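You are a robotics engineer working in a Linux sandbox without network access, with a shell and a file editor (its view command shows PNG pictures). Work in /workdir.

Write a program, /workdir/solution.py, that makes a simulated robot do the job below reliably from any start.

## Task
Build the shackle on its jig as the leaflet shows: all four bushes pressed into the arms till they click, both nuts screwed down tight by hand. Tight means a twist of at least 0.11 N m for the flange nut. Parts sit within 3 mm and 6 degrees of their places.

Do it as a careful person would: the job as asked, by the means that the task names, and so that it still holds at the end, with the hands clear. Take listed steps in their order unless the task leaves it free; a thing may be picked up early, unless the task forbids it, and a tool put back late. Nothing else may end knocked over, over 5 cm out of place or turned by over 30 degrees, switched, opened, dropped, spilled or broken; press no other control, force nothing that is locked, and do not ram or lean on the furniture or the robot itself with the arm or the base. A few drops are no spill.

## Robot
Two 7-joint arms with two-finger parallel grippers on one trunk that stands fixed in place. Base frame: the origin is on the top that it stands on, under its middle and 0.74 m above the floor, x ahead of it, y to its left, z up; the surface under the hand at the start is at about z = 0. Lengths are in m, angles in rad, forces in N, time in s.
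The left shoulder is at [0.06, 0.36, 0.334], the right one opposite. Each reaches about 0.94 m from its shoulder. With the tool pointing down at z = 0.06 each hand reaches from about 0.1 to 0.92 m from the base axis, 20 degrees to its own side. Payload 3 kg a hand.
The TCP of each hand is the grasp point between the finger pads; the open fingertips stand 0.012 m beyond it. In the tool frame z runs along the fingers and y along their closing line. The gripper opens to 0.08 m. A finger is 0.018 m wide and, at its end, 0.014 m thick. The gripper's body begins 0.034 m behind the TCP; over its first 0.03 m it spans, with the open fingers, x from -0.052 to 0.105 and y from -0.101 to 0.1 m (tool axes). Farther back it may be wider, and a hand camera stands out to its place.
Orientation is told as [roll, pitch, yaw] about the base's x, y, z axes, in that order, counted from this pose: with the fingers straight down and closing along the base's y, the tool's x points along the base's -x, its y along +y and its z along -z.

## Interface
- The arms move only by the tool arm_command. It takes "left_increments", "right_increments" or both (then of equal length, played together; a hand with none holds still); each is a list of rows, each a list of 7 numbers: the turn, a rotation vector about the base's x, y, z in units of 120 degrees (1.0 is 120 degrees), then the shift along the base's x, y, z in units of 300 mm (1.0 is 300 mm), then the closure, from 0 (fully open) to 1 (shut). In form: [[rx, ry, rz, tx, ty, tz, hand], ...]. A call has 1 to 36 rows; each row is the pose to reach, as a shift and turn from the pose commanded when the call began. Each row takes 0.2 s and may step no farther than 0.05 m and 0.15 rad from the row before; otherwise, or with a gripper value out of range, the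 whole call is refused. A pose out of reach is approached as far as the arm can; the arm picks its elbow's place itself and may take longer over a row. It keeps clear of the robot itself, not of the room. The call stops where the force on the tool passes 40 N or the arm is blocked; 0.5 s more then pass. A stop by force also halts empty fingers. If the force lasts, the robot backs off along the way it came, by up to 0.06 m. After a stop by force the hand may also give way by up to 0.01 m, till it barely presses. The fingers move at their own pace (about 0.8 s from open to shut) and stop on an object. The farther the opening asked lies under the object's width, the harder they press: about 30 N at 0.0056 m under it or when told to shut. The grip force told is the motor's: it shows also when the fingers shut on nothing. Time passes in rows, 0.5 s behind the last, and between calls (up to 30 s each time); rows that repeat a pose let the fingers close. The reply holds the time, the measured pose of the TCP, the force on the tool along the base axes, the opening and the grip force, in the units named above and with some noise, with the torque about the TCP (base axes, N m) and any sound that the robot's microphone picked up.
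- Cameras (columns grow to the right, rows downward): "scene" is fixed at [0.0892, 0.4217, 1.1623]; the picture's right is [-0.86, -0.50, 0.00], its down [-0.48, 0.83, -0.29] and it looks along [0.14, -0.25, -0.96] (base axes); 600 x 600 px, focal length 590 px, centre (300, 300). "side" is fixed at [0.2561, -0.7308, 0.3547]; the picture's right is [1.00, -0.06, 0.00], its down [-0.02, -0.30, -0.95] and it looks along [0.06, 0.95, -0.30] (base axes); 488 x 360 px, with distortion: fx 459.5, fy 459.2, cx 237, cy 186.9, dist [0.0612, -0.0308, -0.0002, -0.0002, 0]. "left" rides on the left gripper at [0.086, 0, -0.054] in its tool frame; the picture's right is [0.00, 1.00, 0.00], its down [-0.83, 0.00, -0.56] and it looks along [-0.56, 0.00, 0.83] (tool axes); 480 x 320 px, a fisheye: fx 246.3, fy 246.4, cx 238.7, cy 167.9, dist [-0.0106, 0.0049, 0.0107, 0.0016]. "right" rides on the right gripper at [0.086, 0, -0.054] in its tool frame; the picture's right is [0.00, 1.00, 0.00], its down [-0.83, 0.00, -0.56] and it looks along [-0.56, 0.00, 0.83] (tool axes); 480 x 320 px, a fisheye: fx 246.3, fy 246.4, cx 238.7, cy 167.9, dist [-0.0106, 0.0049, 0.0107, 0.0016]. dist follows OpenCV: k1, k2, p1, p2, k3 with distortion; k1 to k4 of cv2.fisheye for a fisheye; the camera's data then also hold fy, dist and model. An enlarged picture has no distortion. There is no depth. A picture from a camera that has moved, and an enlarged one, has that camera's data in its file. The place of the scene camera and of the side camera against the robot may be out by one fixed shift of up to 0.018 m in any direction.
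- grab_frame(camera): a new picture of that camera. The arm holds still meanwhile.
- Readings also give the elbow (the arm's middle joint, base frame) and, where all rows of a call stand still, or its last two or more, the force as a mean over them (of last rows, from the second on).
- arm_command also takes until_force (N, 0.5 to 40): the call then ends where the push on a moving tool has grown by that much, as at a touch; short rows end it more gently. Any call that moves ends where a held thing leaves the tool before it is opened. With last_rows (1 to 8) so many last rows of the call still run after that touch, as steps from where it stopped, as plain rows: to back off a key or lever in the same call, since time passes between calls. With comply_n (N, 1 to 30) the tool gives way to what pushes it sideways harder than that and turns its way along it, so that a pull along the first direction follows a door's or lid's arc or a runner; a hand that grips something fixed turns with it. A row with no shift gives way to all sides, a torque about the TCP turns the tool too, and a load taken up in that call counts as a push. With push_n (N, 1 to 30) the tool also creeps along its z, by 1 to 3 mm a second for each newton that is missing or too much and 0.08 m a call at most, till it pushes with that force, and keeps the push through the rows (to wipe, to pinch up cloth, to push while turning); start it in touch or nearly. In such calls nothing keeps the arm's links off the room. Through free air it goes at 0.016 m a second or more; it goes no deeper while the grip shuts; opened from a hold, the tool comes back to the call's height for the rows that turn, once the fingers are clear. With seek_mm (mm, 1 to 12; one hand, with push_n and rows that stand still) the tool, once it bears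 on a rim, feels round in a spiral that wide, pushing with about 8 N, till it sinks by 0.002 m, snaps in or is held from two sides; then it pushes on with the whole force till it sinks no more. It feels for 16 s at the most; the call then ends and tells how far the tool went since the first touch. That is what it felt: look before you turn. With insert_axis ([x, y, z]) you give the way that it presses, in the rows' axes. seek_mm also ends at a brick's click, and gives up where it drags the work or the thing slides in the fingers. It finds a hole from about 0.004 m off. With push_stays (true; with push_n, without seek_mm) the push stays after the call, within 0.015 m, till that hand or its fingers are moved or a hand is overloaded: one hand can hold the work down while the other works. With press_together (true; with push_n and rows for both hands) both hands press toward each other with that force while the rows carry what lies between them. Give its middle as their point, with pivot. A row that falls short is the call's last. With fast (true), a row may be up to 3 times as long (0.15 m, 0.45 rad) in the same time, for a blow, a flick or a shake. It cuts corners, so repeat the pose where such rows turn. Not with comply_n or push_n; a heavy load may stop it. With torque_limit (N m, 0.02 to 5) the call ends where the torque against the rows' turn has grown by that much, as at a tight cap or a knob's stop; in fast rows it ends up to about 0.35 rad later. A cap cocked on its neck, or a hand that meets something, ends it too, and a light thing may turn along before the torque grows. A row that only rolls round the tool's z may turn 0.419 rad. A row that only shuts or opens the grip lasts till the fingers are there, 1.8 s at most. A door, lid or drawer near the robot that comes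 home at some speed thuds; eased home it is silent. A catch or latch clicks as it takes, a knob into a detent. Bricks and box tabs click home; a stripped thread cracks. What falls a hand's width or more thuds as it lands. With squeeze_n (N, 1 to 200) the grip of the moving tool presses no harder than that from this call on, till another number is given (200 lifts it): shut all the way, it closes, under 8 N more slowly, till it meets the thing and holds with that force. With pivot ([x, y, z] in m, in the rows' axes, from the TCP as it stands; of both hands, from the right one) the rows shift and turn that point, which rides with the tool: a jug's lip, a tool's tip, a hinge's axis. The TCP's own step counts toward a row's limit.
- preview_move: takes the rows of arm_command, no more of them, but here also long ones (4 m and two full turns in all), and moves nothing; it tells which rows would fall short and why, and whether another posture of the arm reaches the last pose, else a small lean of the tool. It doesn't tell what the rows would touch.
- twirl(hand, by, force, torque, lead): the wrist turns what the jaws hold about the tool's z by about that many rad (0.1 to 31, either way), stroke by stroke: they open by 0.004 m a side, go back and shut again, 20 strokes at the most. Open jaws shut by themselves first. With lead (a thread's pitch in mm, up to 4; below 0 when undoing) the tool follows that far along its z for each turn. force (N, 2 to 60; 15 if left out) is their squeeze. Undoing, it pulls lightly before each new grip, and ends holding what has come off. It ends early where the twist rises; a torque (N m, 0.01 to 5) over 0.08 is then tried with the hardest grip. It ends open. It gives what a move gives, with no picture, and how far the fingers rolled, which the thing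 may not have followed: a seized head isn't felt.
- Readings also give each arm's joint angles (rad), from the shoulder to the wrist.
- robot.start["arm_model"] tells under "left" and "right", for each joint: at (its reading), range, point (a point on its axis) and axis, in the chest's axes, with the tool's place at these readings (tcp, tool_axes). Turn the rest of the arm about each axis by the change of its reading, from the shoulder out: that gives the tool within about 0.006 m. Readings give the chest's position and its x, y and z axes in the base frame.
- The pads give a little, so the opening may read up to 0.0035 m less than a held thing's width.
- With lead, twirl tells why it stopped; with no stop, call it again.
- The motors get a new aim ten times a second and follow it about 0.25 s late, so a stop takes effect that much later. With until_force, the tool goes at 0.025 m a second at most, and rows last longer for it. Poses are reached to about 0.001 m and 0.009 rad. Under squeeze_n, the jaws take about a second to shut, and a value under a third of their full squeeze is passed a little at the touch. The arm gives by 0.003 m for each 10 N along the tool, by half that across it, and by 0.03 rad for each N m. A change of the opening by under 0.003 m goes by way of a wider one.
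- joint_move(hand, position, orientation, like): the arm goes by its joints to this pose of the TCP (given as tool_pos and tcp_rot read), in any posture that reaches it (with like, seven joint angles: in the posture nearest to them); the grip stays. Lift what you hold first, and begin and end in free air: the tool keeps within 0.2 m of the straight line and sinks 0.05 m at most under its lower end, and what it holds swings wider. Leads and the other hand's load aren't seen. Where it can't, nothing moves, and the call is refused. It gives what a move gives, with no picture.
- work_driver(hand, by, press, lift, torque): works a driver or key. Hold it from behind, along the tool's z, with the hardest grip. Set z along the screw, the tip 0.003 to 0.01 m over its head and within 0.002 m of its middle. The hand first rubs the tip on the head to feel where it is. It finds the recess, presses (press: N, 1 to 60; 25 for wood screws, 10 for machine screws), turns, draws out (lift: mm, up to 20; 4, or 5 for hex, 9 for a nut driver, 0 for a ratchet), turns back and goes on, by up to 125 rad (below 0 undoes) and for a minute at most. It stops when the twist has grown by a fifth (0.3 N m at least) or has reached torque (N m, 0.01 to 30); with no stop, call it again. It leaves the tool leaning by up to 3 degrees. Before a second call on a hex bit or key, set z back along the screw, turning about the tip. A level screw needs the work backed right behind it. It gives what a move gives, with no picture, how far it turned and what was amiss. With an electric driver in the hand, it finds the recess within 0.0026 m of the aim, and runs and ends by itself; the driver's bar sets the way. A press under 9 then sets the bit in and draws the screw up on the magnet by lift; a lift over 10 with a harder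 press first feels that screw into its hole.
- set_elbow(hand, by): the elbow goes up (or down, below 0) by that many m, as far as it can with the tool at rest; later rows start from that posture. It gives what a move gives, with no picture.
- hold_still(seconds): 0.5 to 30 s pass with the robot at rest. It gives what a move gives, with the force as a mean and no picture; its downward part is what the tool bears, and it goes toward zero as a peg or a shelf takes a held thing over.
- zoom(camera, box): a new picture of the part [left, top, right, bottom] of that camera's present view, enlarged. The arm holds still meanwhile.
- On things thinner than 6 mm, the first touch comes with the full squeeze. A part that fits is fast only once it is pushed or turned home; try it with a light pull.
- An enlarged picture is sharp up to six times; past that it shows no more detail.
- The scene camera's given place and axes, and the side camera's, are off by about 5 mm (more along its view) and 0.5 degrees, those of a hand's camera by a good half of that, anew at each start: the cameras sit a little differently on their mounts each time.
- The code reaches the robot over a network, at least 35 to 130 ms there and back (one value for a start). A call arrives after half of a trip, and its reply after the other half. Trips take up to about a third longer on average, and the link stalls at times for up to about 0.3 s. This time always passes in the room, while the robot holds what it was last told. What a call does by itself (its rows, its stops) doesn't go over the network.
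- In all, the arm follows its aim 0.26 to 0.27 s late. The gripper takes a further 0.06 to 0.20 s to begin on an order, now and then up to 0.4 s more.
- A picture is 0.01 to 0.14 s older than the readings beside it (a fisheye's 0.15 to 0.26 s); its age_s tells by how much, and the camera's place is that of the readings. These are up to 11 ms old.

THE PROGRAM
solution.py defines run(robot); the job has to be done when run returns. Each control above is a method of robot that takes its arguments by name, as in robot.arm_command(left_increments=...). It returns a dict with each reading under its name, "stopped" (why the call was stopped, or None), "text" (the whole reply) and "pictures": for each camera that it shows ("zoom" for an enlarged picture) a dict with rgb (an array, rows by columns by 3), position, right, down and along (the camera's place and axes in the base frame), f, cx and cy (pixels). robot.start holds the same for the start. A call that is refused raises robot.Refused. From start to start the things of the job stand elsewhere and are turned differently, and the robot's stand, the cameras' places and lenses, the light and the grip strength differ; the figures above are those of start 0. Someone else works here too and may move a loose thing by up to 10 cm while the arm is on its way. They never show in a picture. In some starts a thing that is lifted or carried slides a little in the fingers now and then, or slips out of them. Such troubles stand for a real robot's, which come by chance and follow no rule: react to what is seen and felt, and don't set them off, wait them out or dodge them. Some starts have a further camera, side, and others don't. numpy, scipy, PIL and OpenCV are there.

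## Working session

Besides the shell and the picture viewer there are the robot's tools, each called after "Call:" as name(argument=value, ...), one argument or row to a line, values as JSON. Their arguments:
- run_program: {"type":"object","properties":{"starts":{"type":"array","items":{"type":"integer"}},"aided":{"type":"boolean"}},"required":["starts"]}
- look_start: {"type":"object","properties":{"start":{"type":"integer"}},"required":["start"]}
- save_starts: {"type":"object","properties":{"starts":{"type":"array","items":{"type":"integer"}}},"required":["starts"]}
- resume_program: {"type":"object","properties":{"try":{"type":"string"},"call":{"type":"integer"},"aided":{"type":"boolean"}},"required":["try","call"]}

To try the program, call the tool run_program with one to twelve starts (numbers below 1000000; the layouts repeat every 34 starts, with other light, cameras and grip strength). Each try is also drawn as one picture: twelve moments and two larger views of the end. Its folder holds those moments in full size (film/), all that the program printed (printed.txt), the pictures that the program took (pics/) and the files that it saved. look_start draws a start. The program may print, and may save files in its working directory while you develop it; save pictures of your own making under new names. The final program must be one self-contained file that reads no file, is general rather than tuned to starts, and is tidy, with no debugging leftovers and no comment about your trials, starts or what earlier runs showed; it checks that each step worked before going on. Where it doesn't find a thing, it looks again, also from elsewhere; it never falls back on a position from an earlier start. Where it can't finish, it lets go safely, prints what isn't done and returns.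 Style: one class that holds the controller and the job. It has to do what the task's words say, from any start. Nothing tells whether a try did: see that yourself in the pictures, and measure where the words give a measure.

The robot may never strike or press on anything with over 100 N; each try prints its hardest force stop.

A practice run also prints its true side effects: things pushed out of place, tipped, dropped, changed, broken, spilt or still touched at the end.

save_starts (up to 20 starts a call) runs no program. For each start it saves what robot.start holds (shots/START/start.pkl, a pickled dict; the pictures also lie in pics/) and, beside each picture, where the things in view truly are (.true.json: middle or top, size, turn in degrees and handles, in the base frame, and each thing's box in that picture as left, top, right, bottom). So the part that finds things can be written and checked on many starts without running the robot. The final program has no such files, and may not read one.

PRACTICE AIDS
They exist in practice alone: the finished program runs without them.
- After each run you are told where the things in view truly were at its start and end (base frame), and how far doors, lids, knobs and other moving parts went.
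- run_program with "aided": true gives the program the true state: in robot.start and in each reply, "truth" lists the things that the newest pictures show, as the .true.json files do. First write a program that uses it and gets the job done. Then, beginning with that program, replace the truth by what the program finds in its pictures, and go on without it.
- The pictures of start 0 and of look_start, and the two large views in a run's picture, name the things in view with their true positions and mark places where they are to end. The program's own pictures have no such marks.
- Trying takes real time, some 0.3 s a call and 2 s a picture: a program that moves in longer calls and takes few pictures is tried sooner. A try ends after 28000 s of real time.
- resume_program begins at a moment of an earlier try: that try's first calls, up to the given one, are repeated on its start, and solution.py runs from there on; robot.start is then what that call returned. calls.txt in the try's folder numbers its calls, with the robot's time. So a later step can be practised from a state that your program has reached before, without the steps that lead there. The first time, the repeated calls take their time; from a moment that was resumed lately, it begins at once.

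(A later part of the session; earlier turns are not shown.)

```bash
cd /workdir && cat src/c_motion.py
```

```text
SIDES = {'left': 1, 'right': -1}
OTHER = {'left': 'right', 'right': 'left'}
OPEN, SLACK = 80, 10
PITCH, TIGHT, THREAD, NUT_GRIP = 1.75, 0.2, 28, 17
PECKS = [(0, 0, 0)] * 2 + [(radius * np.cos(0.8 * pi * i), radius * np.sin(0.8 * pi * i), 0)
                           for radius in (0.9, 1.8) for i in range(5)]
TWISTS = [(0, 0, radians(degrees)) for degrees in (0, 7, -7, 14, -14, 21, -21, 28, -28, 35, -35, 42, -42, 49, -49)]
COST = attrgetter('cost')
STEPS = [(kind, x, z) for kind, z in (('bolt', 12), ('arm', 24), ('bush', 26), ('spacer', 46), ('arm', 68), ('bush', 70),
                                      ('nut', 90)) for x in ((0,) if kind in ('arm', 'spacer') else ENDS)]


def among(thing, things):
    return any(thing is each for each in things)


class ShackleBuilder:
    """Controls the robot and does the job. A step that fails raises RuntimeError."""

    def __init__(self, robot):
        self.robot = robot
        self.now = robot.start
        self.heard = ''
        self.moved = False
        self.lens = {hand: robot.start['pictures'][hand] for hand in SIDES}
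        self.links = {hand: {key: np.array(value) for key, value in robot.start['arm_model'][hand].items()}
                      for hand in SIDES}
        self.chest = 1000 * np.array(robot.start['chest position'])
        self.mount = {hand: MOUNT for hand in SIDES}
        self.aim = {hand: self.pose(hand) for hand in SIDES}
        self.landings = {hand: 1 for hand in SIDES}
        self.opening = {hand: OPEN for hand in SIDES}
        self.held = {hand: None for hand in SIDES}
        self.things = []
        self.built = []
        self.jig = np.eye(4)
        self.barred = []
        self.unsure = False
        self.lookouts = cycle(((350, 100, 480), (320, 40, 440), (380, 150, 460)))

    # ------------------------------------------------------------ readings

    def call(self, control, **arguments):
        try:
            self.now = getattr(self.robot, control)(**arguments)
        except self.robot.Refused as refusal:
            raise RuntimeError(f'{control} was refused: {refusal}') from refusal
        self.heard += self.now['text']
        self.moved = control != 'hold_still'

    def pose(self, hand):
        axes = Rotation.from_euler('xyz', self.now[hand + '_tcp_rot']).as_matrix()
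        return frame(axes, 1000 * np.array(self.now[hand + '_tool_pos'])) @ DOWN

    def joints(self, hand):
        return np.array(self.now[hand + '_joint angles'])

    def width(self, hand):
        return 1000 * self.now[hand + '_gripper_width']

    def force(self, hand):
        return np.array(self.now[hand + '_ft_force'])

    # ------------------------------------------------------------ kinematics and clearance

    def chain(self, hand, angles):
        """For rows of joint angles: a point on each joint's axis, these axes, and the tool's pose."""
        links, count = self.links[hand], len(angles)
        axes, origin = np.tile(np.eye(3), (count, 1, 1)), np.tile(self.chest, (count, 1))
        points, spindles = np.zeros((2, count, 7, 3))
        for i, (point, axis) in enumerate(zip(1000 * links['point'], links['axis'])):
            points[:, i], spindles[:, i] = axes @ point + origin, axes @ axis
            axes = axes @ Rotation.from_rotvec(np.outer(angles[:, i] - links['at'][i], axis)).as_matrix()
            origin = points[:, i] - axes @ point
        poses = np.tile(np.eye(4), (count, 1, 1))
        poses[:, :3, :3], poses[:, :3, 3] = axes @ links['tool_axes'].T, axes @ (1000 * links['tcp']) + origin
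        return points, spindles, poses

    def postures(self, hand, goals, angles=None, rounds=36):
        """Joint angles for tool poses, with the elbow up, and how strained each is (inf if out of reach)."""
        goals, links = np.array(goals), self.links[hand]
        low, high = (links['range'] + (0.08, -0.08)).T
        if angles is None:
            wrists = goals[:, :3, 3] - 200 * goals[:, :3, 2] - 1000 * links['point'][0]
            angles = np.tile([0, 0.1, 0, 2.2, 0, 0.7, 0], (len(goals), 1))
            angles[:, 0] = np.arctan2(wrists[:, 1], wrists[:, 0]) * links['axis'][0][2]
            _, spindles, poses = self.chain(hand, angles)
            rest = poses[:, :3, :3].transpose(0, 2, 1) @ goals[:, :3, :3]
            roll = np.arctan2(rest[:, 1, 0] - rest[:, 0, 1], rest[:, 0, 0] + rest[:, 1, 1])
            roll *= np.sign(spindles[0, 6] @ poses[0, :3, 2])
            middle = (low[6] + high[6]) / 2
            angles[:, 6] = (roll - middle + pi) % (2 * pi) - pi + middle
        for count in range(rounds):
            points, spindles, poses = self.chain(hand, angles)
            twist = Rotation.from_matrix(goals[:, :3, :3] @ poses[:, :3, :3].transpose(0, 2, 1)).as_rotvec()
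            error = np.c_[goals[:, :3, 3] - poses[:, :3, 3], 200 * twist][..., None]
            effect = np.concatenate([np.cross(spindles, poses[:, None, :3, 3] - points), 200 * spindles], 2)
            pull = (-0.2 * angles * (0, 0, 1, 0, 0.1, 0, 0) * (count < rounds - 10))[..., None]
            for _ in range(2):
                jacobian = effect.transpose(0, 2, 1)
                step = pull + effect @ np.linalg.solve(jacobian @ effect + 200 * np.eye(6), error - jacobian @ pull)
                step = step[..., 0]
                effect = effect * ~((angles >= high) & (step > 0) | (angles <= low) & (step < 0))[..., None]
            angles = np.clip(angles + step / np.maximum(1, np.abs(step).max(1, keepdims=True) / 0.4), low, high)
        margin = np.minimum(angles - low, high - angles)
        strain = (np.maximum(0, 1 - margin / (0.3, 0.2, 0.3, 0.2, 0.3, 0.3, 0.4)) ** 2).sum(1)
        strain += np.abs(angles[:, 2]) + 0.2 * np.abs(angles[:, 4]) + 3 * np.maximum(0, 0.9 - angles[:, 3])
        return angles, np.where(norm(error, axis=(1, 2)) < 0.5, strain, np.inf)

    def obstacles(self, *without):
        """The things that stand on the table, and points all over them and the robot's stand."""
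        things = [thing for thing in self.things if not among(thing, (*without, *self.held.values()))]
        return things, np.vstack([ROBOT_SKIN] + [carry(thing.pose, SHAPES[thing.kind].skin) for thing in things])

    def arm_gap(self, hand, angles, points):
        """The room between the wrist and forearm at rows of joint angles and the table or the points."""
        joints = self.chain(hand, np.atleast_2d(angles))[0]
        balls = np.vstack([joints[:, 4] + part * (joints[:, 3] - joints[:, 4]) for part in (0, 0.25, 0.5)])
        points = points[points[:, 2] > balls[:, 2].min() - 110]
        leeway = np.where(np.abs(points[:, 1]) > 200, 32, 20) * ((points[:, 0] < 200) & (points[:, 2] > 120))
        return min(headroom(balls), *((norm(points - ball, axis=1) + leeway).min(initial=200) for ball in balls)) - 85

    def stances(self, hand, offers, obstacles, back=100, tight=False):
        """Of offers of a tool pose, an opening and a cost: those that the hand can take and leave, cheapest first.

        Tight ones, a little nearer to things, come in too where the hand holds a part: no grip is just as planned.
        """
        least = -1.5 * bool(tight or self.held[hand])
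        shoulder = self.chest + (60, 360 * SIDES[hand], 0)
        offers = [Record(hand=hand, **vars(offer)) for offer in offers
                  if norm(offer.pose[:3, 3] - 200 * offer.pose[:3, 2] - shoulder) < 780]
        for offer in offers:
            offer.cost += np.arccos(-0.9999 * offer.pose[2, 2]) + max(0, -100 - SIDES[hand] * offer.pose[1, 3]) / 200
        offers.sort(key=COST)
        for barred in (each for each in self.barred if each.hand == hand):
            offers = [offer for offer in offers if (np.abs(offer.pose - barred.pose)[:3] > (0.13, 0.13, 0.13, 12)).any()]
        obstacles, waiting = (obstacles[0], np.vstack([obstacles[1], SHOULDERS[OTHER[hand]]])), []
        while offers:
            batch, offers = offers[:36], offers[36:]
            rooms = [hand_room(offer.pose, offer.opening, *obstacles) for offer in batch]
            batch = [(offer, room) for offer, room in zip(batch, rooms) if room > least]
            if batch:
                poses = [offer.pose @ shift(z=-way) for offer, _ in batch for way in (0, back)]
                angles, strains = self.postures(hand, poses)
                for (offer, room), row, strain in zip(batch, angles[::2], strains.reshape(-1, 2).max(1)):
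                    offer.angles, offer.cost = row, offer.cost + strain + max(0, 1 - room / 8) + 2 * (room < 0)
                    waiting += [offer] * bool(strain < 3)
                waiting.sort(key=COST)
            while waiting and (not offers or waiting[0].cost < offers[0].cost + 0.5):
                offer = waiting.pop(0)
                ways = [offer.pose @ shift(z=-back * part) for part in (0.2, 0.5, 1)] + [shift(z=12) @ offer.pose]
                if (self.arm_gap(hand, offer.angles, obstacles[1]) > 0
                        and all(hand_room(pose, offer.opening, *obstacles) > least for pose in ways)):
                    yield offer

    def best_stance(self, hands, offers, obstacles, back=100):
        return next(merge(*(self.stances(hand, offers, obstacles, back) for hand in hands), key=COST), None)

    # ------------------------------------------------------------ moves

    def rows(self, hand, poses):
        rows, last = [], np.zeros(3)
        for way, spin in (difference(self.aim[hand], pose) for pose in poses):
            last = min(spin, spin * (1 - 2 * pi / (norm(spin) + 1e-9)), key=lambda each: norm(each - last))
            rows.append(np.r_[last / radians(120), way / 300, 1 - self.opening[hand] / OPEN].tolist())
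        return {hand + '_increments': rows}

    def play(self, hand, poses, **options):
        """One call through the poses; tells whether nothing stopped the hand."""
        self.call('arm_command', **self.rows(hand, poses), **options)
        through = not self.now['stopped'] and not any('out of reach' in key for key in self.now)
        self.reckon(hand, poses[-1], through)
        part = self.held[hand]
        if part and self.width(hand) < 3:
            self.held[hand], self.unsure = None, True
            raise RuntimeError(f'the {part.kind} has slipped out of the fingers')
        return through

    def reckon(self, hand, aim, through):
        """Keeps track of the commanded pose.

        The arm lands a little beside its aim, anew with each move, so the aim is reckoned from the
        commands and drawn to the readings only slowly.
        """
        here, (way, spin) = self.pose(hand), difference(self.aim[hand], aim)
        if 'is now the measured one' in self.now['text']:
            aim = here
        elif not through:
            aim = shift(*way * (way @ (here - aim)[:3, 3]) / (way @ way + 1e-9)) @ aim
        miss, twist = difference(aim, here)
        free = norm(self.force(hand)) < 4
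        if norm(miss) > (2 if free else 6) or norm(twist) > 0.025:
            self.reckon_anew(hand)
            return
        gains = [0, 0]
        if free and through and norm(way) > 3:
            self.landings[hand] = min(5, self.landings[hand] + 1)
            gains = [1 / self.landings[hand], 0.3 * (norm(spin) > 0.03)]
        self.aim[hand] = frame(Rotation.from_rotvec(gains[1] * twist).as_matrix() @ aim[:3, :3], aim[:3, 3] + gains[0] * miss)

    def reckon_anew(self, hand):
        self.aim[hand], self.landings[hand] = self.pose(hand), 1

    def glide(self, hand, path, pace=46, rest=0, **options):
        """Goes through poses in straight lines; tells whether nothing stopped the hand."""
        poses = [self.aim[hand]]
        for goal in path:
            start = poses[-1]
            way, spin = difference(start, goal)
            count = int(np.ceil(max(norm(way) / pace, norm(spin) / 0.125)))
            for part in np.arange(1, count + 1) / count:
                poses.append(frame(Rotation.from_rotvec(part * spin).as_matrix() @ start[:3, :3],
                                   start[:3, 3] + part * way))
        poses = (poses[1:] or poses) + [poses[-1]] * rest
        while poses:
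            count = 1
            while count < min(36, len(poses)) and norm(difference(self.aim[hand], poses[count])[1]) < 2.9:
                count += 1
            if not self.play(hand, poses[:count], **options):
                return False
            poses = poses[count:]
            if poses and norm(difference(self.aim[hand], poses[0])[0]) > 49:
                poses.insert(0, shift(*0.5 * (self.aim[hand] - poses[0])[:3, 3]) @ poses[0])
        return True

    def settle(self, hand, goal):
        """Sees that the hand has come to a pose."""
        for _ in range(4):
            if apart(self.aim[hand], goal) < 0.7:
                return
            self.glide(hand, [goal], pace=15, rest=1)
        if apart(self.pose(hand), goal) > 4:
            raise RuntimeError(f'the {hand} hand does not get to its place')

    def set_opening(self, hand, opening):
        self.opening[hand] = opening
        self.play(hand, [self.aim[hand]] * 2)

    def routes(self, hand, goal):
        """Lists of poses that lead to the goal clear of all things: out and up, across by the joints, down and in."""
        things, points = self.obstacles()
        points = np.vstack([points, SHOULDERS[OTHER[hand]], carry(self.pose(OTHER[hand]), HAND_SKIN)])
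        ends, held = (self.aim[hand], goal), self.held[hand]
        angles, strain = self.postures(hand, [goal])
        load = carry(inv(held.grasp), SHAPES[held.kind].skin[::5]) if held else np.zeros((1, 3))
        opening = held.width if held else max(self.opening[hand], self.width(hand))

        def room(pose, margin=0):
            return min(gaps(carry(pose, load), things).min() / 1.5, hand_room(pose, opening + margin, things, points))

        def free(pose):
            margin = min(18, *(apart(pose, end) / 5 - 3 for end in ends))
            return room(pose, max(0, margin)) > margin

        @cache
        def leg(end, height, back, ahead):
            poses = [ends[end], ends[end] @ shift(z=-back)]
            poses.append(shift(ahead, 0, max(0, height - poses[1][2, 3])) @ poses[1])
            least = min(0, room(poses[0])) - 2
            clear = all(room(pose) > least for i in (0, 1) for pose in np.linspace(poses[i], poses[i + 1], 8)[1:])
            return poses if clear else None

        lowest, detours = min(end[2, 3] for end in ends), list(product((0, 100), (0, 140)))
        options = product(np.arange(lowest, max(lowest + 1, 460) * np.isfinite(strain[0]), 30), detours, detours)
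        for height, *ways in sorted(options, key=lambda option: option[0] + 0.7 * np.sum(option[1:])):
            out, back = (leg(end, height, *way) for end, way in enumerate(ways))
            if not out or not back:
                continue
            first, last = self.postures(hand, [out[2], back[2]], np.array([self.joints(hand), angles[0]]), 12)[0]
            sweep = np.linspace(first, last, 3 + int(np.abs(last - first).max() / 0.08))
            arc, chord = self.chain(hand, sweep)[2], np.linspace(out[2], back[2], len(sweep))
            for straight in (0.5, 0, 1):
                path = arc.copy()
                path[:, :3, 3] += straight * (chord - arc)[:, :3, 3]
                path[:, 2, 3] = np.maximum(path[:, 2, 3], height)
                if all(map(free, path[1:-1])):
                    passing, strains = self.postures(hand, path[1:-1:3], sweep[1:-1:3], 12)
                    if strains.max() < np.inf and self.arm_gap(hand, passing, points) > -10:
                        yield [*out[1:], *path[3:-2:3], *back[::-1]]
                        break

    def cross(self, hand, goal, onward=()):
        """Follows the first route that the robot can take to the goal and onward; tells whether it got there."""
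        for _ in range(2):
            route = next((route for route in islice(self.routes(hand, goal), 20) if self.allows(hand, [*route, *onward])),
                         None)
            if route is None:
                break
            if self.glide(hand, route, rest=2):
                return True
        return False

    def allows(self, hand, poses):
        """Whether the robot's own limits let a hand go through the poses."""
        return 'would fall short' not in self.robot.preview_move(**self.rows(hand, poses))['text']

    def arrive(self, hand, goal, stance=None):
        """Takes a hand to a pose in free air, if it can go there and on to the stance; else the stance is barred."""
        other = OTHER[hand]
        if not self.held[other] and SIDES[other] * self.pose(other)[1, 3] < min(750, 700 - SIDES[hand] * goal[1, 3]):
            self.park(other)
        if self.cross(hand, goal, [stance.pose] if stance else []):
            self.settle(hand, goal)
            return True
        self.barred += [stance] * bool(stance)
        return False

    def travel(self, hand, goal, stance=None):
        if not self.arrive(hand, goal, stance):
            raise RuntimeError(f'the {hand} hand finds no way')

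    def park(self, hand):
        if not self.cross(hand, tool((140, 820 * SIDES[hand], 400), SIDES[hand])):
            raise RuntimeError(f'the {hand} hand cannot get out of the way')
```

```bash
cd /workdir && cat src/d_look.py && sed -n 1,260p src/e_job.py
```

```text
    # ------------------------------------------------------------ pictures

    def look(self, hand, point, radius):
        """An enlarged picture of what lies that near to a point, from where the hand is."""
        if self.moved:
            self.call('hold_still', seconds=0.5)
        lens, pose = self.lens[hand], self.pose(hand)
        x, y, z = carry(inv(pose @ self.mount[hand]), point)
        aside = np.hypot(x, y) + 1e-9
        scale = lens['f'] * np.arctan2(aside, z) / aside
        half = np.clip(1.08 * lens['f'] * np.arctan2(radius, norm((x, y, z))), 30, 158)
        u, v = np.clip((lens['cx'] + scale * x, lens['cy'] + scale * y), half, (480 - half, 320 - half))
        reply = self.robot.zoom(camera=hand, box=[int(u - half), int(v - half), int(u + half), int(v + half)])
        shot = reply['pictures']['zoom']
        picture = Record(rgb=shot['rgb'], f=shot['f'], centre=np.array((shot['cx'], shot['cy'])) - 0.5,
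                         hand=hand, tool=pose, width=self.width(hand), camera=pose @ self.mount[hand])
        find_edges(picture)
        return picture

    def photograph_table(self):
        """Pictures of the whole work area, straight down from six places, other ones than last time."""
        pictures, (x, inner, height) = [], next(self.lookouts)
        for hand, side in SIDES.items():
            for y in side * (inner + np.array((0, 200, 400))):
                if self.arrive(hand, viewpoint((x, y, 0), 0, -CAMERA_TILT, height)):
                    pictures += [self.look(hand, (x + dx, y + dy, 0), 165) for dx in (-170, 120) for dy in (-150, 150)]
        return pictures

    def find_fixtures(self, pictures):
        """Finds the jig, the leaflet and both kit boards."""
        maps = edge_maps(pictures)

        def places(kind, lying, degrees, count):
            return [pose for _, pose in scan(maps, kind, lying, [0], radians(degrees), count)]

        def fitted(kind, pose):
            views = showing(pictures, pose[:3, 3], 100)
            return refine(kind, pose, views, FLAT, (7, 5, 3, 2, 2), shift(*pose[:3, 3]))

        jig = places('jig', np.eye(4), range(0, 360, 3), 1)[0]
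        self.things = [max((fitted('jig', jig @ spin) for spin in spins(2)), key=attrgetter('clear')),
                       fitted('leaflet', places('leaflet', turn('z', -pi / 2) @ turn('x', 1.1), range(-25, 26), 1)[0])]
        first, *others = places('spacer board', np.eye(4), range(-45, 45, 2), 30)
        boards = [first] + [pose for pose in others if norm(pose[:3, 3] - first[:3, 3]) > 220][:1]
        self.things += max(([fitted(kind, pose) for kind, pose in zip(kinds, boards)]
                            for kinds in (PLATES[1:], PLATES[:0:-1])), key=lambda pair: sum(each.clear for each in pair))

    def photograph_jig(self):
        """Pictures of each of the jig's two sockets in turn, from all round and by both hands."""
        jig, pictures = self.things[0].pose, []
        for hand in reversed(SIDES):
            views = []
            for yaw, along, reach in zip(radians((0, 90, 180, 270)), (-40, 40, 40, -40), (220, 300, 300, 220)):
                offers = [Record(pose=viewpoint(carry(jig, (along, 0, 15)), yaw + aside, pitch, reach), opening=OPEN,
                                 cost=abs(aside)) for aside, pitch in product((-0.35, 0, 0.35), (-0.2, 0, 0.25, 0.5))]
                views += islice(self.stances(hand, offers, self.obstacles(), 0), 1)
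            for view in sorted(views, key=lambda view: view.angles[6]):
                if self.arrive(hand, view.pose):
                    pictures += [self.look(hand, carry(jig, (x, 0, 15)), 58) for x in (-52, 52)]
        return pictures

    def calibrate(self, overview, pictures):
        """Learns how the cameras sit on the hands, and where the jig is."""
        self.mount, self.jig = fit_mounts(self.things[0].pose, pictures, overview)
        for picture in pictures + overview:
            picture.camera = picture.tool @ self.mount[picture.hand]
            find_edges(picture)
        self.things = [refine(thing.kind, thing.pose, showing(overview, thing.pose[:3, 3], 100), FLAT, (7, 5, 3, 2, 2))
                       for thing in self.things]
        self.things[0].pose = self.jig
        if clearness('jig', self.jig, pictures) < 0.2:
            raise RuntimeError('the cameras do not make out the jig')

    def find_loose_parts(self, pictures):
        """Finds all parts that are not built in yet."""
        self.things = [thing for thing in self.things if not self.loose(thing)]
        wanted = {kind: count - sum(thing.kind == kind for thing in self.things) for kind, count in KIT.items()}
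        self.things += find_parts(pictures, self.things, wanted)
        self.unsure = False

    def loose(self, thing):
        return thing.kind in KIT and not among(thing, self.built)

    def inspect(self, hand, part, pictures):
        """Adds a close picture of a part to the earlier ones and finds the part anew; tells whether it is there."""
        radius = norm(SHAPES[part.kind].skin - middle(part.kind), axis=1).max()
        pictures.append(self.look(hand, carry(part.pose, middle(part.kind)), radius + 10))
        starts = [part.pose]
        if len(pictures) == 1 and part.kind in ('bush', 'nut'):
            starts.append(part.pose @ shift(*middle(part.kind)) @ turn('x', pi) @ shift(*-middle(part.kind)))
        offers = []
        for pose in starts:
            if len(pictures) == 1:
                pose = search(part.kind, pose, pictures, shifted(pose, 7, 0.7), 0.6)
            if part.kind == 'nut':
                pose = search(part.kind, pose, pictures, [pose @ turn('z', a) for a in radians(np.arange(-30, 30, 2))], 0.3)
            level = min(lean(pose), pi - lean(pose)) < 0.02 and part.kind != 'spacer'
            spread = (1, 1, 0.1, 0.002, 0.002, 0.05) if level else (1, 1, 1, 0.05, 0.05, 0.05)
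            offers.append(refine(part.kind, pose, pictures, spread, (2, 1.5, 1, 0.7, 0.5, 0.4)))
        best = max(offers, key=attrgetter('clear'))
        low = carry(best.pose, SHAPES[part.kind].skin)[:, 2].min()
        part.pose = shift(z=sum(top - low for top in TOPS if 0 < top - low < 5)) @ best.pose
        part.clear = clearness(part.kind, best.pose, pictures[-1:])
        return part.clear > 0.22

    def check_grip(self, hand, with_flats=False):
        """Looks how the held part sits in the fingers: at a bolt's head, at the nearer eye of a link."""
        part, pose = self.held[hand], self.pose(hand)
        seen, camera = pose @ inv(part.grasp), (pose @ self.mount[hand])[:3, 3]
        spots = {'bolt': [(0, 0, 8)], 'bush': [middle('bush')], 'nut': [middle('nut')]}.get(
            part.kind, [middle(part.kind) + (x, 0, 0) for x in ENDS])
        pictures = [self.look(hand, min(carry(seen, spots), key=lambda spot: norm(spot - camera)), 23)]
        part.grasp, part.clear = fit_grip(part.kind, part.grasp, pictures, with_flats)

    # ------------------------------------------------------------ planning

    def seating(self, hand, part, grip, seat):
        """The best stance in which a part that is held so is let go on its seat."""
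        if seat is None or part.kind == 'nut' and (grip.grasp[2, 2] > -0.99 or grip.width > 20):
            return None
        offers = [Record(seat=seat @ side, height=height, pose=shift(z=height) @ seat @ side @ grip.grasp,
                         opening=grip.width + SLACK, cost=height / 100)
                  for side, height in product(symmetries(part.kind), (9, 26) if part.kind == 'bush' else (0,))]
        return self.best_stance([hand], offers, self.obstacles(part), 50)

    def free_spots(self, hand, part):
        """Some places for a part, each with its cost: roomy, off the jig and in easy reach of both hands."""
        points = self.obstacles(part)[1]
        spots = np.array(list(product(range(200, 510, 30), range(-480, 490, 30))))
        room, elbow_room = (cKDTree(points[points[:, 2] > height, :2]).query(spots)[0] for height in (-9, 70))
        room -= np.abs(SHAPES[part.kind].skin - middle(part.kind)).max()
        own, other = (norm(spots - (60, 360 * SIDES[each]), axis=1) for each in (hand, OTHER[hand]))
        costs = (np.maximum(0, 50 - room) / 30 + 100 * (room < 10) + np.maximum(0, 130 - elbow_room) / 50
                 + np.maximum(0, 330 - np.minimum(own, other)) / 50 + np.maximum(0, own - 600) / 50
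                 + np.maximum(0, other - 600) / 200 + np.maximum(0, 170 - norm(spots - self.jig[:2, 3], axis=1)) / 20)
        found = []
        while len(found) < 6 and costs.min() < 100:
            found.append((costs.min(), shift(*spots[costs.argmin()])))
            costs[norm(spots - spots[costs.argmin()], axis=1) < 70] = 100
        return found

    def placing(self, hand, part, grip, rest, ways):
        """The best stance in which a part that is held so is let go on a free spot, in one of the ways, to rest so."""
        offers = [Record(seat=spot @ spin @ way, rest=spot @ spin @ rest, pose=spot @ spin @ way @ grip.grasp,
                         opening=grip.width + SLACK, cost=cost + 1.5 * i)
                  for (cost, spot), spin, (i, way) in product(self.free_spots(hand, part), spins(8), enumerate(ways))]
        return self.best_stance([hand], offers, self.obstacles(part), 50)

    def staging(self, hand, part, grip, seat=None):
        """The best stance in which a part that is held so is stood upright; a small one may tip there by itself."""
        ways = [side for side in symmetries(part.kind) if (side @ grip.grasp)[2, 2] < -0.5][:1]
        if not ways:
            return None
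        if part.kind in ('bush', 'nut'):
            axis = np.cross(grip.grasp[:3, 2], (0, 0, -1)) / max(0.7, norm(grip.grasp[:2, 2]))
            ways.append(grounded(part.kind, nudge(np.r_[0, 0, 0, 0.3 * axis])))
        return self.placing(hand, part, grip, ways[0], ways)

    def shifting(self, hand, part, grip, seat=None):
        """The best stance in which a part that is held so is laid down elsewhere just as it lay."""
        rest = grounded(part.kind, part.pose)
        return self.placing(hand, part, grip, rest, [rest])

    def meeting(self, giver, part, grip, seat=None):
        """Where, and with which grip, the other hand takes over a part that is held so and is to be seated."""
        if seat is None:
            return None
        grasp, obstacles = grip.grasp, self.obstacles(part)
        giving = carry(grasp, np.vstack([HAND_SKIN, skin(fingers(grip.width), 5), skin(fingers(grip.width + SLACK), 5)]))
        choices = [each for each in grips(part.kind, np.eye(4))
                   if each.cost < (0.45 if part.kind == 'bolt' else 0.05) and HOLDS[part.kind][each.family[0]].pose[2, 2] < -0.999]
        for each in choices:
            local = carry(inv(each.grasp), giving)
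            each.room = min(distance(HAND_BODY + fingers(each.width + slack), local + (0, 0, back)).min()
                            for slack, back in ((0, 0), (SLACK, 0), (SLACK, 15)))
        for taking in sorted((each for each in choices if each.room > 1.5), key=lambda each: -each.room)[:3]:
            across = grasp[:3, 2] - taking.grasp[:3, 2]
            aside = np.cross(across, grasp[:3, 1] + 0.1 * grasp[:3, 0])
            axes = np.c_[np.cross(across, aside), across, aside]
            facing = frame(axes / norm(axes, axis=0), grasp[:3, 3])
            poses = [shift(*point) @ turn('z', pi * (giver == 'left')) @ turn('y', angle) @ inv(facing)
                     for point in ((450, 0, 200), (420, 0, 280), (480, 0, 360)) for angle in radians(range(0, 360, 30))]
            both = []
            for hand, held in ((giver, grip), (OTHER[giver], taking)):
                offers = [Record(index=i, pose=pose @ held.grasp, opening=OPEN, cost=pose[2, 3] / 300)
                          for i, pose in enumerate(poses)]
                both.append({stance.index: stance for stance in self.stances(hand, offers, obstacles, 80)})
            pairs = [(both[0][i], both[1][i]) for i in both[0] if i in both[1]]
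            if pairs:
                return Record(stances=min(pairs, key=lambda pair: sum(map(COST, pair))), grip=taking, cost=0)
        return None

    def plan_pick(self, part, seat, known):
        """The best stance for picking a part up so that it can be seated, else staged, handed over or shifted."""
        obstacles, ways = self.obstacles(part), grips(part.kind, part.pose)
        poses = part.pose @ np.array([grip.grasp for grip in ways])

        def picks(hand):
            here = self.pose(hand)
            moves = (norm(poses[:, :3, 3] - 70 * poses[:, :3, 2] - here[:3, 3], axis=1)
                     + 70 * norm(poses[:, :3, :3] - here[:3, :3], axis=(1, 2)))
            offers = [Record(grip=grip, pose=pose, opening=grip.width + SLACK, cost=grip.cost + min(1, move / 200))
                      for grip, pose, move in zip(ways, poses, moves) if pose[2, 2] < -0.45]
            return self.stances(hand, offers, obstacles, tight=True)

        sequels = (self.seating, self.staging, self.meeting, self.shifting)
        for sequel, stream in zip(sequels, tee(merge(*map(picks, SIDES), key=COST), len(sequels))):
            tries, best, least = set(), None, np.inf
            for pick in stream:
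                key = sequel.__name__, pick.hand, pick.grip.family
                tries.add(key)
                if pick.cost > least - 1.3 or len(tries) > 30:
                    break
                if key not in known:
                    known[key] = sequel(pick.hand, part, pick.grip, seat)
                if known[key] and pick.cost + known[key].cost < least:
                    best, least = pick, pick.cost + known[key].cost
            if best:
                return best
        return None

    # ------------------------------------------------------------ handling

    def feel(self, hand, goal, force, pace=1.2):
        """Goes slowly to a pose or to a touch; tells whether it got there untouched."""
        return self.glide(hand, [goal], pace=pace, until_force=force)

    def take(self, hand, part, grip, goal):
        """Goes gently to a pose and shuts the fingers, which centre the part; tells whether they have it."""
        for left in (2, 1, 0):
            free = self.feel(hand, goal, 6, 5)
            along, _, deep = miss = (inv(goal) @ self.pose(hand))[:3, 3]
            if free and (norm(miss) < 1.3 or not left):
                break
            if norm(miss) > 6 or not left:
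                return False
            self.glide(hand, [goal @ shift(z=-8)], pace=8)
            self.reckon_anew(hand)
        self.set_opening(hand, 0)
        if not -4 < self.width(hand) - grip.width < 1.5:
            self.set_opening(hand, max(grip.width, self.width(hand)) + SLACK)
            return False
        part.grasp, part.width, self.held[hand] = grip.grasp @ shift(along, 0, deep), grip.width, part
        return True

    def let_go(self, hand, back=50):
        self.held[hand] = None
        self.set_opening(hand, self.width(hand) + SLACK + 1)
        self.glide(hand, [self.aim[hand] @ shift(z=-back)], pace=12)

    def confirm(self, hand, part, pictures):
        if not self.inspect(hand, part, pictures):
            self.unsure = True
            raise RuntimeError(f'the {part.kind} is not where it was')

    def grab(self, part, seat):
        """Grips a part after looks from nearer and nearer; gives the hand that has it, None if none can get at it."""
        pictures, known = [], {}
        for _ in range(12):
            pick = self.plan_pick(part, seat, known)
            if not pick:
                break
            hand, goal = pick.hand, pick.pose @ shift(z=-40 if pictures else -100)
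            self.opening[hand] = pick.opening
            if len(pictures) < 2 or apart(self.pose(hand), goal) > 12:
                if self.arrive(hand, goal, pick) and len(pictures) < 5:
                    self.confirm(hand, part, pictures)
            elif not self.allows(hand, [goal, pick.pose]):
                self.barred.append(pick)
            else:
                self.glide(hand, [goal], pace=15, rest=1)
                if self.take(hand, part, pick.grip, pick.pose):
                    return hand
                self.unsure, self.barred = True, self.barred + [pick]
                self.glide(hand, [goal], pace=12)
                raise RuntimeError(f'the fingers did not get the {part.kind}')
        return None

    def hand_over(self, giver, meeting):
        """Passes the held part to the other hand, which takes it by its upper end."""
        taker, part = OTHER[giver], self.held[giver]
        giving, grip = meeting.stances[0], meeting.grip
        self.opening[taker] = grip.width + SLACK
        for stance in meeting.stances:
            self.travel(stance.hand, stance.pose @ shift(z=-80), stance)
        self.settle(giver, giving.pose)
        self.check_grip(giver)
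        goal = self.pose(giver) @ inv(part.grasp) @ grip.grasp
        self.settle(taker, goal @ shift(z=-25))
        if not self.take(taker, part, grip, goal):
            self.barred.append(giving)
            self.glide(taker, [goal @ shift(z=-80)])
            raise RuntimeError(f'the {part.kind} did not pass from hand to hand')
        self.let_go(giver, 100)
        self.glide(taker, [self.aim[taker] @ shift(z=-60)])

    def put_down(self, hand):
        """Sets the held part down: upright on a free spot if this hand can, else as it lay, there or where it was."""
        part = self.held[hand]
        stance = (self.staging(hand, part, part) or self.shifting(hand, part, part)
                  or Record(hand=hand, seat=part.pose, rest=part.pose, pose=part.pose @ part.grasp))
        self.travel(hand, shift(z=14) @ stance.pose, stance)
        self.check_grip(hand)
        if self.feel(hand, shift(z=8) @ stance.seat @ part.grasp, 4, 4):
            self.feel(hand, shift(z=-6) @ stance.seat @ part.grasp, 3)
        part.pose = stance.rest
        self.let_go(hand)

    def hover(self, stance):
        """Takes the held part over its seat and looks how it is held; gives the stance that suits that."""
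        hand, part = stance.hand, self.held[stance.hand]
        for _ in range(2):
            self.travel(hand, shift(z=entry(part.kind, stance.seat) + 28 - stance.height) @ stance.pose, stance)
            self.check_grip(hand, True)
            if apart(stance.pose, shift(z=stance.height) @ stance.seat @ part.grasp) < 8:
                return stance
            stance = self.seating(hand, part, part, stance.seat)
            if not stance:
                raise RuntimeError(f'the {part.kind} has shifted in the fingers')
        self.travel(hand, shift(z=entry(part.kind, stance.seat) + 28 - stance.height) @ stance.pose, stance)
        return stance

    def put_on(self, stance):
        """Lowers the held part into its socket or over the bolts, with pecks round about where it catches."""
        hand, seat, part = stance.hand, stance.seat, self.held[stance.hand]
        top, obstacles = entry(part.kind, seat), self.obstacles()

        def over(height, x=0, y=0, angle=0):
            goal = shift(x, y, height) @ seat @ turn('z', angle) @ part.grasp
            askew = (goal - self.pose(hand))[:3, :3] @ inv(part.grasp)[:3, 3]
            return shift(*askew * (part.kind == 'bolt' and norm(askew) < 1.5)) @ goal

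        pecks = [twist for twist in TWISTS if part.kind == 'bolt'
                 and hand_room(over(0, *twist), part.width + SLACK, *obstacles) > -2] + PECKS
        self.glide(hand, [over(top + 12)], pace=15)
        self.glide(hand, [over(top + 3)], pace=5)
        entered = top - 2.5
        if part.kind == 'nut':
            self.glide(hand, [over(top + 3, 4)], pace=3)
            self.feel(hand, over(top - 4, 4), 4, 1)
            entered = self.height(hand, seat) - 1.4
            say('rim', entered + 1.4 - top)
            self.glide(hand, [over(top + 2, 4)], pace=3)
        for x, y, angle in pecks:
            self.glide(hand, [over(top + 2, x, y, angle)], pace=3)
            free = self.feel(hand, over(top - 7, x, y, angle), 7, 1)
            say('peck', np.array((x, y, angle)), round(self.height(hand, seat) - top, 1), (self.pose(hand) @ inv(part.grasp) - seat)[:2, 3], self.force(hand))
            if self.height(hand, seat) > entered:
                continue
            free = (free and self.feel(hand, over(min(top - 7, stance.height + 4), angle=angle), 7, 5)
                    and self.feel(hand, over(stance.height if part.kind == 'bush' else -12, angle=angle), 4))
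            say('down', (self.pose(hand) @ inv(part.grasp) - seat)[:3, 3], self.force(hand), free)
            low, high = {'bolt': (-2.5, 2.5), 'nut': (5, top)}.get(part.kind, (-6, 6))
            if part.kind == 'bush' or not free and low < self.height(hand, seat) < high:
                return
        self.barred.append(stance)
        self.glide(hand, [over(top + 28)], pace=12)
        raise RuntimeError(f'the {part.kind} does not go on')

    def height(self, hand, seat):
        """How far the held part is over its seat."""
        return (self.pose(hand) @ inv(self.held[hand].grasp))[2, 3] - seat[2, 3]

    def retake(self, stance, part):
        """Grips a part anew that has slipped out over its seat, if it has fallen into place."""
        hand, grip = stance.hand, Record(grasp=inv(stance.seat) @ stance.pose, width=part.width)
        self.set_opening(hand, stance.opening)
        self.unsure = not self.take(hand, part, grip, shift(z=10 * (part.kind == 'nut')) @ stance.pose)
        self.glide(hand, [shift(z=entry(part.kind, stance.seat) + 28) @ stance.pose], pace=8)

    # ------------------------------------------------------------ the job

    def holder(self):
```

```bash
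cd /workdir && sed -n 261,510p src/e_job.py; cat src/z_dev.py src/z_run.py
```

```text
        return next((hand for hand in SIDES if self.held[hand]), None)

    def bring(self, parts, seat=None):
        """Gets the first of the parts that can be had into the hand that can best go on with it; gives that hand."""
        hand = self.holder()
        if hand and not among(self.held[hand], parts):
            self.put_down(hand)
        if not self.holder():
            hand = next(filter(None, (self.grab(part, seat) for part in parts)), None)
            if not hand:
                return None
            self.glide(hand, [shift(z=14) @ self.aim[hand]], pace=7)
        part = self.held[hand]
        if not (self.seating(hand, part, part, seat) or self.staging(hand, part, part)):
            meeting = self.meeting(hand, part, part, seat)
            if meeting:
                self.hand_over(hand, meeting)
        return self.holder()

    def in_the_way(self, part):
        """Whether a part lies where the shackle and the fingers need room."""
        x, y, z = carry(inv(self.jig) @ part.pose, SHAPES[part.kind].skin).T
        return ((np.hypot(np.maximum(0, np.abs(x) - HALF_SPAN), y) < 34) & (z > 17)).any()

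    def plan_drag(self, part, seat):
        """A stance with the shut fingertips on a part, and a clear way for both, best to where it can be picked up."""
        things, points = obstacles = self.obstacles(part)
        body, tall = carry(part.pose, SHAPES[part.kind].skin), cKDTree(points[points[:, 2] > 40, :2])
        top, steps = body[body[:, 2] > body[:, 2].max() - 1.5].mean(0), np.linspace(0, 1, 9)
        offers = touches(shift(*top), 0, (-35, -25, -15, 0, 20, 35, 50), 24)
        stances = list(islice(merge(*(self.stances(hand, offers, obstacles) for hand in SIDES), key=COST), 20))
        plans = []
        for way in (carry(spin, (length, 0, 0)) for spin, length in product(spins(24), (40, 70, 100))):
            room = [gaps(body + (0, 0, 4) + step * way, things).min() for step in steps]
            stance = min(room) > min(room[0], 3) - 0.7 and next((
                stance for stance in stances if self.postures(stance.hand, [shift(*way) @ stance.pose])[1][0] < 3
                and all(hand_room(shift(*step * way) @ stance.pose, 0, *obstacles) > 0 for step in steps)), None)
            if stance:
                beside = gaps((body + way) * (1, 1, 0) + (0, 0, 20), things).min()
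                plans.append(Record(stance=stance, way=shift(*way),
                                    cost=norm(way) / 3 - 3 * beside - min(150, tall.query((top + way)[:2])[0])))
        plans, start, known = sorted(plans, key=COST), part.pose, {}
        for plan in plans[:10]:
            part.pose = plan.way @ start
            pick, part.pose = self.plan_pick(part, seat, known), start
            if pick:
                return plan
        return plans[0] if plans else None

    def drag(self, part, seat):
        """Draws a part that no hand can grip out into the open, under the tips of the shut fingers."""
        for _ in range(5):
            plan = self.plan_drag(part, seat)
            if not plan:
                break
            hand, over = plan.stance.hand, shift(z=10) @ plan.stance.pose
            self.opening[hand] = 0
            if self.arrive(hand, over @ shift(z=-60), plan.stance):
                self.confirm(hand, part, [])
                self.glide(hand, [over], pace=15)
                if not self.feel(hand, shift(z=-17) @ over, 2):
                    self.glide(hand, [plan.way @ self.aim[hand]], pace=1.5, push_n=3.5)
                    part.pose = shift(*0.95 * (self.pose(hand) - over)[:2, 3]) @ part.pose
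                over = shift(z=10) @ self.pose(hand)
                self.glide(hand, [over, over @ shift(z=-60)], pace=12)
                return
        self.unsure, self.barred = True, []
        raise RuntimeError(f'no hand can get at the {part.kind}')

    def fetch(self, kind, seat):
        """Clears the jig and gets a part of a kind into a hand that can seat it; gives that hand's stance."""
        for _ in range(8):
            loose = [thing for thing in self.things if self.loose(thing)]
            parts = sorted((part for part in loose if part.kind == kind), key=lambda part: (
                not among(part, self.held.values()), not self.in_the_way(part), round(3 * lean(part.pose))))
            if not parts:
                self.unsure = True
                raise RuntimeError(f'no loose {kind} is to be seen')
            parts = parts[:1] if self.in_the_way(parts[0]) else parts
            strays = [part for part in loose if self.in_the_way(part) and part is not parts[0]]
            hand = self.bring(strays) if strays else self.bring(parts, seat)
            if not hand:
                self.drag((strays or parts)[0], None if strays else seat)
                continue
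            stance = not strays and self.seating(hand, self.held[hand], self.held[hand], seat)
            if stance:
                return stance
            self.put_down(hand)
        raise RuntimeError(f'the {kind} cannot be brought to the jig')

    def add(self, kind, seat):
        """Puts a part in its place; a nut is screwed down too."""
        stance = self.fetch(kind, seat)
        hand, part = stance.hand, self.held[stance.hand]
        checkpoint(self)
        try:
            stance = self.hover(stance)
            self.put_on(stance)
        except RuntimeError:
            if self.held[hand] or norm((self.pose(hand) @ inv(part.grasp) - seat)[:2, 3]) > 5:
                raise
            if kind != 'bush':
                self.retake(stance, part)
                raise
            self.unsure = False
        self.heard = ''
        if kind == 'nut':
            checkpoint(self)
            self.tighten(hand, seat)
        aside = (self.pose(hand) @ inv(part.grasp) - stance.seat)[:2, 3]
        part.pose = shift(*aside * (kind == 'arm')) @ stance.seat
        self.let_go(hand)
        if kind == 'bolt' and not self.stands(hand, part):
            self.unsure = True
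            raise RuntimeError('the bolt has not stayed in its socket')
        self.built.append(part)

    def stands(self, hand, bolt):
        """Whether a look from where the hand is, or one from higher up, shows a bolt upright in its socket."""
        for up in (0, 60):
            self.glide(hand, [shift(z=up) @ self.aim[hand]])
            seen = Record(kind='bolt', pose=bolt.pose)
            if self.inspect(hand, seen, []) and norm((seen.pose - bolt.pose)[:3, 3]) < 4:
                return True
        return False

    def centre_arm(self):
        """Shifts the newest arm so that its eyes are round about the bolts."""
        arm = [part for part in self.built if part.kind == 'arm'][-1]
        seat = self.jig @ shift(z=min(arm.pose[2, 3], (arm.pose @ shift(z=14))[2, 3]))
        hand = self.grab(arm, seat)
        if hand:
            seat = min((seat @ side for side in symmetries('arm')), key=lambda pose: apart(pose, arm.pose))
            for way in (1.5, -1.5, 0):
                self.feel(hand, shift(z=0.5) @ seat @ shift(way) @ arm.grasp, 8)
            self.let_go(hand)
            arm.pose = seat

    def press(self, seat):
        """Presses the newest bush home with two fingertips astride its bolt."""
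        offers = touches(seat @ shift(z=20), 15, (0, 48), 12)
        stance = self.best_stance(SIDES, offers, self.obstacles(self.built[-1]), 50)
        if not stance:
            self.barred = []
            raise RuntimeError('no hand can get at the bush to press it')
        hand, self.opening[stance.hand] = stance.hand, 15
        self.travel(hand, shift(z=90) @ stance.pose, stance)
        self.feel(hand, shift(z=16) @ stance.pose, 5, 5)
        self.feel(hand, shift(z=-6) @ stance.pose, 8)
        height = (self.pose(hand) - stance.pose)[2, 3]
        say('press touch', (self.pose(hand) - stance.pose)[:3, 3], self.force(hand))
        for force in (25, 36) if -4.5 < height < 6 else ():
            if 'snap' not in self.heard:
                self.feel(hand, shift(z=-16) @ stance.pose, force)
                say('pressed', (self.pose(hand) - stance.pose)[:3, 3], self.force(hand), 'snap' in self.heard)
        self.glide(hand, [shift(z=90) @ stance.pose])
        if 'snap' in self.heard:
            return
        if height <= -4.5:
            self.built.pop()
            self.unsure = True
            raise RuntimeError('the bush is not on its bolt')
        self.centre_arm()
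        raise RuntimeError('the bush has not clicked home')

    def twirl(self, hand, angle):
        """Screws the held nut on or back; gives why that stopped, if it did, and how far the fingers have rolled."""
        self.call('twirl', hand=hand, by=angle, force=15, torque=TIGHT, lead=PITCH * np.sign(angle).item())
        self.reckon_anew(hand)
        return self.now['stopped'] or '', np.copysign(self.now['fingers rolled'], angle)

    def tighten(self, hand, seat):
        """Screws the held nut down till it bears on its bush and is tight; one that binds higher up is turned back."""
        start, turned = self.height(hand, seat), 0
        for _ in range(8):
            height = min(self.height(hand, seat), max(0, start - turned * PITCH / (2 * pi)) + 1)
            self.held[hand].grasp = shift(z=NUT_GRIP) @ DOWN
            self.set_opening(hand, max(self.width(hand), 19 + SLACK))
            self.feel(hand, frame(self.aim[hand][:3, :3], carry(seat, (0, 0, height + NUT_GRIP))), 4)
            reason, rolled = self.twirl(hand, 25)
            turned += rolled
            say('twirl', (self.pose(hand) @ inv(self.held[hand].grasp) - seat)[:3, 3], turned, reason)
            if 'nothing' in reason:
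                break
            if 'torque asked for' in reason:
                if turned > THREAD or self.height(hand, seat) < 3:
                    return
                turned += self.twirl(hand, -6)[1]
        self.let_go(hand)
        self.unsure = True
        raise RuntimeError('the nut has not come tight')

    def build_in(self, number):
        """Does one of the leaflet's steps, or what is left of it."""
        kind, x, z = STEPS[number]
        seat = self.jig @ shift(x, 0, z)
        if len(self.built) == number:
            self.add(kind, seat)
        if kind == 'bush':
            self.press(seat)

    def survey(self):
        for hand in SIDES:
            self.glide(hand, [shift(z=max(0, 380 - self.pose(hand)[2, 3])) @ self.pose(hand)])
        pictures = self.photograph_table()
        self.find_fixtures(pictures)
        self.calibrate(pictures, self.photograph_jig())
        self.find_loose_parts(pictures)

    def insist(self, step, *arguments):
        """Repeats a step till it works, with a new look at the table where things may have moved."""
        self.barred = []
        for left in reversed(range(10)):
            try:
                if self.unsure and not self.holder():
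                    self.find_loose_parts(self.photograph_table())
                return step(*arguments)
            except RuntimeError as trouble:
                if not left:
                    raise
                print(f'Trying again: {trouble}.')
                say(f'#{COUNT[0]} TROUBLE', trouble)

    def withdraw(self):
        """Sets down what is still held and takes both hands away."""
        for hand in sorted(SIDES, key=lambda hand: not self.held[hand]):
            for step in [self.put_down] * bool(self.held[hand]) + [self.park]:
                try:
                    step(hand)
                except RuntimeError as trouble:
                    print(f'While withdrawing: {trouble}.')

    def build(self):
        try:
            if not self.things:
                self.insist(self.survey)
            for number in range(len(self.built), len(STEPS)):
                checkpoint(self)
                self.insist(self.build_in, number)
            print('The shackle is built.')
        except RuntimeError as trouble:
            print(f'Given up, as {trouble}. Not built in:', ', '.join(step[0] for step in STEPS[len(self.built):]))
        self.withdraw()


def run(robot):
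    ShackleBuilder(robot).build()


import pickle, time, os, re, traceback
np.set_printoptions(precision=2, suppress=True, linewidth=200)
CAP = 2400
LOG = open('log.txt', 'w'); COUNT = [0]; SHOTS = []
def say(*a):
    print(*a, file=LOG, flush=True)
def ptxt(T):
    return f'{T[:3,3]} lean{np.degrees(lean(T)):.1f} yaw{np.degrees(np.arctan2(T[1,0],T[0,0])):.1f}'
def dtxt(T):
    a, b = difference(np.eye(4), T); return f'{a} {np.degrees(b).round(1)}'
class Spy:
    def __init__(s, r): s.r = r; s.start = r.start; s.Refused = r.Refused; s.text = open('texts.txt', 'w')
    def __getattr__(s, name):
        def f(**k):
            out = getattr(s.r, name)(**k); COUNT[0] += 1
            if name == 'arm_command' and out['time'] > CAP: raise KeyError('time cap')
            if name == 'preview_move':
                print(COUNT[0], name, out['text'][:300].replace('\n', ' ') if 'would fall' in out['text'] else 'ok', file=s.text, flush=True)
            elif name != 'zoom':
                h = 'left' if 'left_increments' in k or k.get('hand') == 'left' else 'right'
                extra = ' ; '.join(l for l in out['text'].split('\n') if not re.match(r'(left_|right_|time|chest|head pan|stops so far|\w+ joints allow)', l))
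                opts = {a: (len(b) if 'incr' in a else b) for a, b in k.items()}
                print(COUNT[0], name, opts, out['time'], h, 1000 * np.array(out[h + '_tool_pos']), out[h + '_ft_force'], out[h + '_gripper_width'], extra, file=s.text, flush=True)
            if 'truth' in out: s.truth = out['truth']
            return out
        return f
B = ShackleBuilder
def wrap(name, after):
    old = getattr(B, name)
    def new(self, *a, **k):
        before = [x.pose.copy() for x in a if hasattr(x, 'pose')], {h: p.grasp.copy() for h, p in self.held.items() if p}
        t = time.process_time()
        out = None
        try:
            out = old(self, *a, **k)
        finally:
            try: say(f'#{COUNT[0]} t{self.now["time"]:.0f} c{time.process_time()-t:.1f} {name}', after(self, out, before, *a))
            except Exception as e: say(f'#{COUNT[0]}', name, 'failed')
        return out
    setattr(B, name, new)
def keep(self, out, before, *a):
    d = {k: v for k, v in vars(out).items() if k in ('f', 'centre', 'hand', 'tool', 'width', 'camera')}
    d['png'] = cv2.imencode('.png', out.rgb)[1]; d['truth'] = getattr(self.robot, 'truth', None) if 'truth' in vars(self.robot) else None
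    d['things'] = [dict(kind=t.kind, pose=self.pose(h) @ inv(t.grasp) if h else t.pose) for t in self.things for h in [next((h for h, p in self.held.items() if p is t), None)]]
    pickle.dump(d, open(f'pic{COUNT[0]}.pkl', 'wb'))
_look = B.look
def look(self, *a):
    out = _look(self, *a); keep(self, out, None); return out
B.look = look
wrap('inspect', lambda s, o, b, h, part, pics: f'{part.kind} {ptxt(part.pose)} d{carry(part.pose,middle(part.kind))-carry(b[0][0],middle(part.kind))} clear{part.clear:.2f}')
wrap('check_grip', lambda s, o, b, h, *a: f'{dtxt(inv(s.held[h].grasp) @ b[1][h])} clear{s.held[h].clear:.2f}')
wrap('plan_pick', lambda s, o, b, part, *a: f'{o.hand} w{o.grip.width} tilt{np.degrees(lean(o.pose@DOWN)):.0f} rel{np.degrees(lean(o.grip.grasp@DOWN)):.0f} cost{o.cost:.2f}')
wrap('take', lambda s, o, b, h, part, *a: f'{part.kind} {o} {s.width(h):.1f}')
wrap('retake', lambda s, o, b, *a: f'{s.unsure}')
wrap('plan_drag', lambda s, o, b, *a: f'{o.stance.hand} {ptxt(o.stance.pose@DOWN)} way {o.way[:2,3]}')
wrap('drag', lambda s, o, b, *a: '')
wrap('put_on', lambda s, o, b, st: '')
wrap('put_down', lambda s, o, b, h: f'{s.pose(h)[:2,3]}')
wrap('centre_arm', lambda s, o, b: '')
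wrap('hand_over', lambda s, o, b, *a: '')
wrap('press', lambda s, o, b, *a: re.findall(r'heard: \w+', s.heard))
wrap('calibrate', lambda s, o, b, *a: f'{ptxt(s.jig)} ' + ' '.join(dtxt(inv(MOUNT) @ m) for m in s.mount.values()))
wrap('find_loose_parts', lambda s, o, b, *a: ' '.join(f'{t.kind[:2]}{np.degrees(lean(t.pose)):.0f}:{t.clear:.2f}' for t in s.things))
def checkpoint(b):
    pickle.dump({k: v for k, v in vars(b).items() if k not in ('robot', 'lookouts')}, open(f'state{COUNT[0]}.pkl', 'wb')); say(f'checkpoint {COUNT[0]}')
def builder(robot):
    spy = Spy(robot)
    if os.path.exists('/workdir/resume.pkl'):
        b = B.__new__(B); vars(b).update(pickle.load(open('/workdir/resume.pkl', 'rb'))); b.robot = spy
        for k,v in vars(B(Record(start=pickle.load(open('/workdir/shots/8/start.pkl','rb'))))).items(): vars(b).setdefault(k,v)
        if 'aim' not in pickle.load(open('/workdir/resume.pkl', 'rb')): b.aim={h:b.pose(h) for h in SIDES}; b.landings={h:1 for h in SIDES}
        COUNT[0] = int(open('/workdir/resume.txt').read())
        return b, True
    return B(spy), False
def run(robot):
    b, resumed = builder(robot)
    try: b.build()
    except Exception: say(traceback.format_exc()); print('CRASH')
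    import resource
    print(b.now['time'], round(time.process_time()), resource.getrusage(resource.RUSAGE_SELF).ru_maxrss // 1024, 'MB')
```

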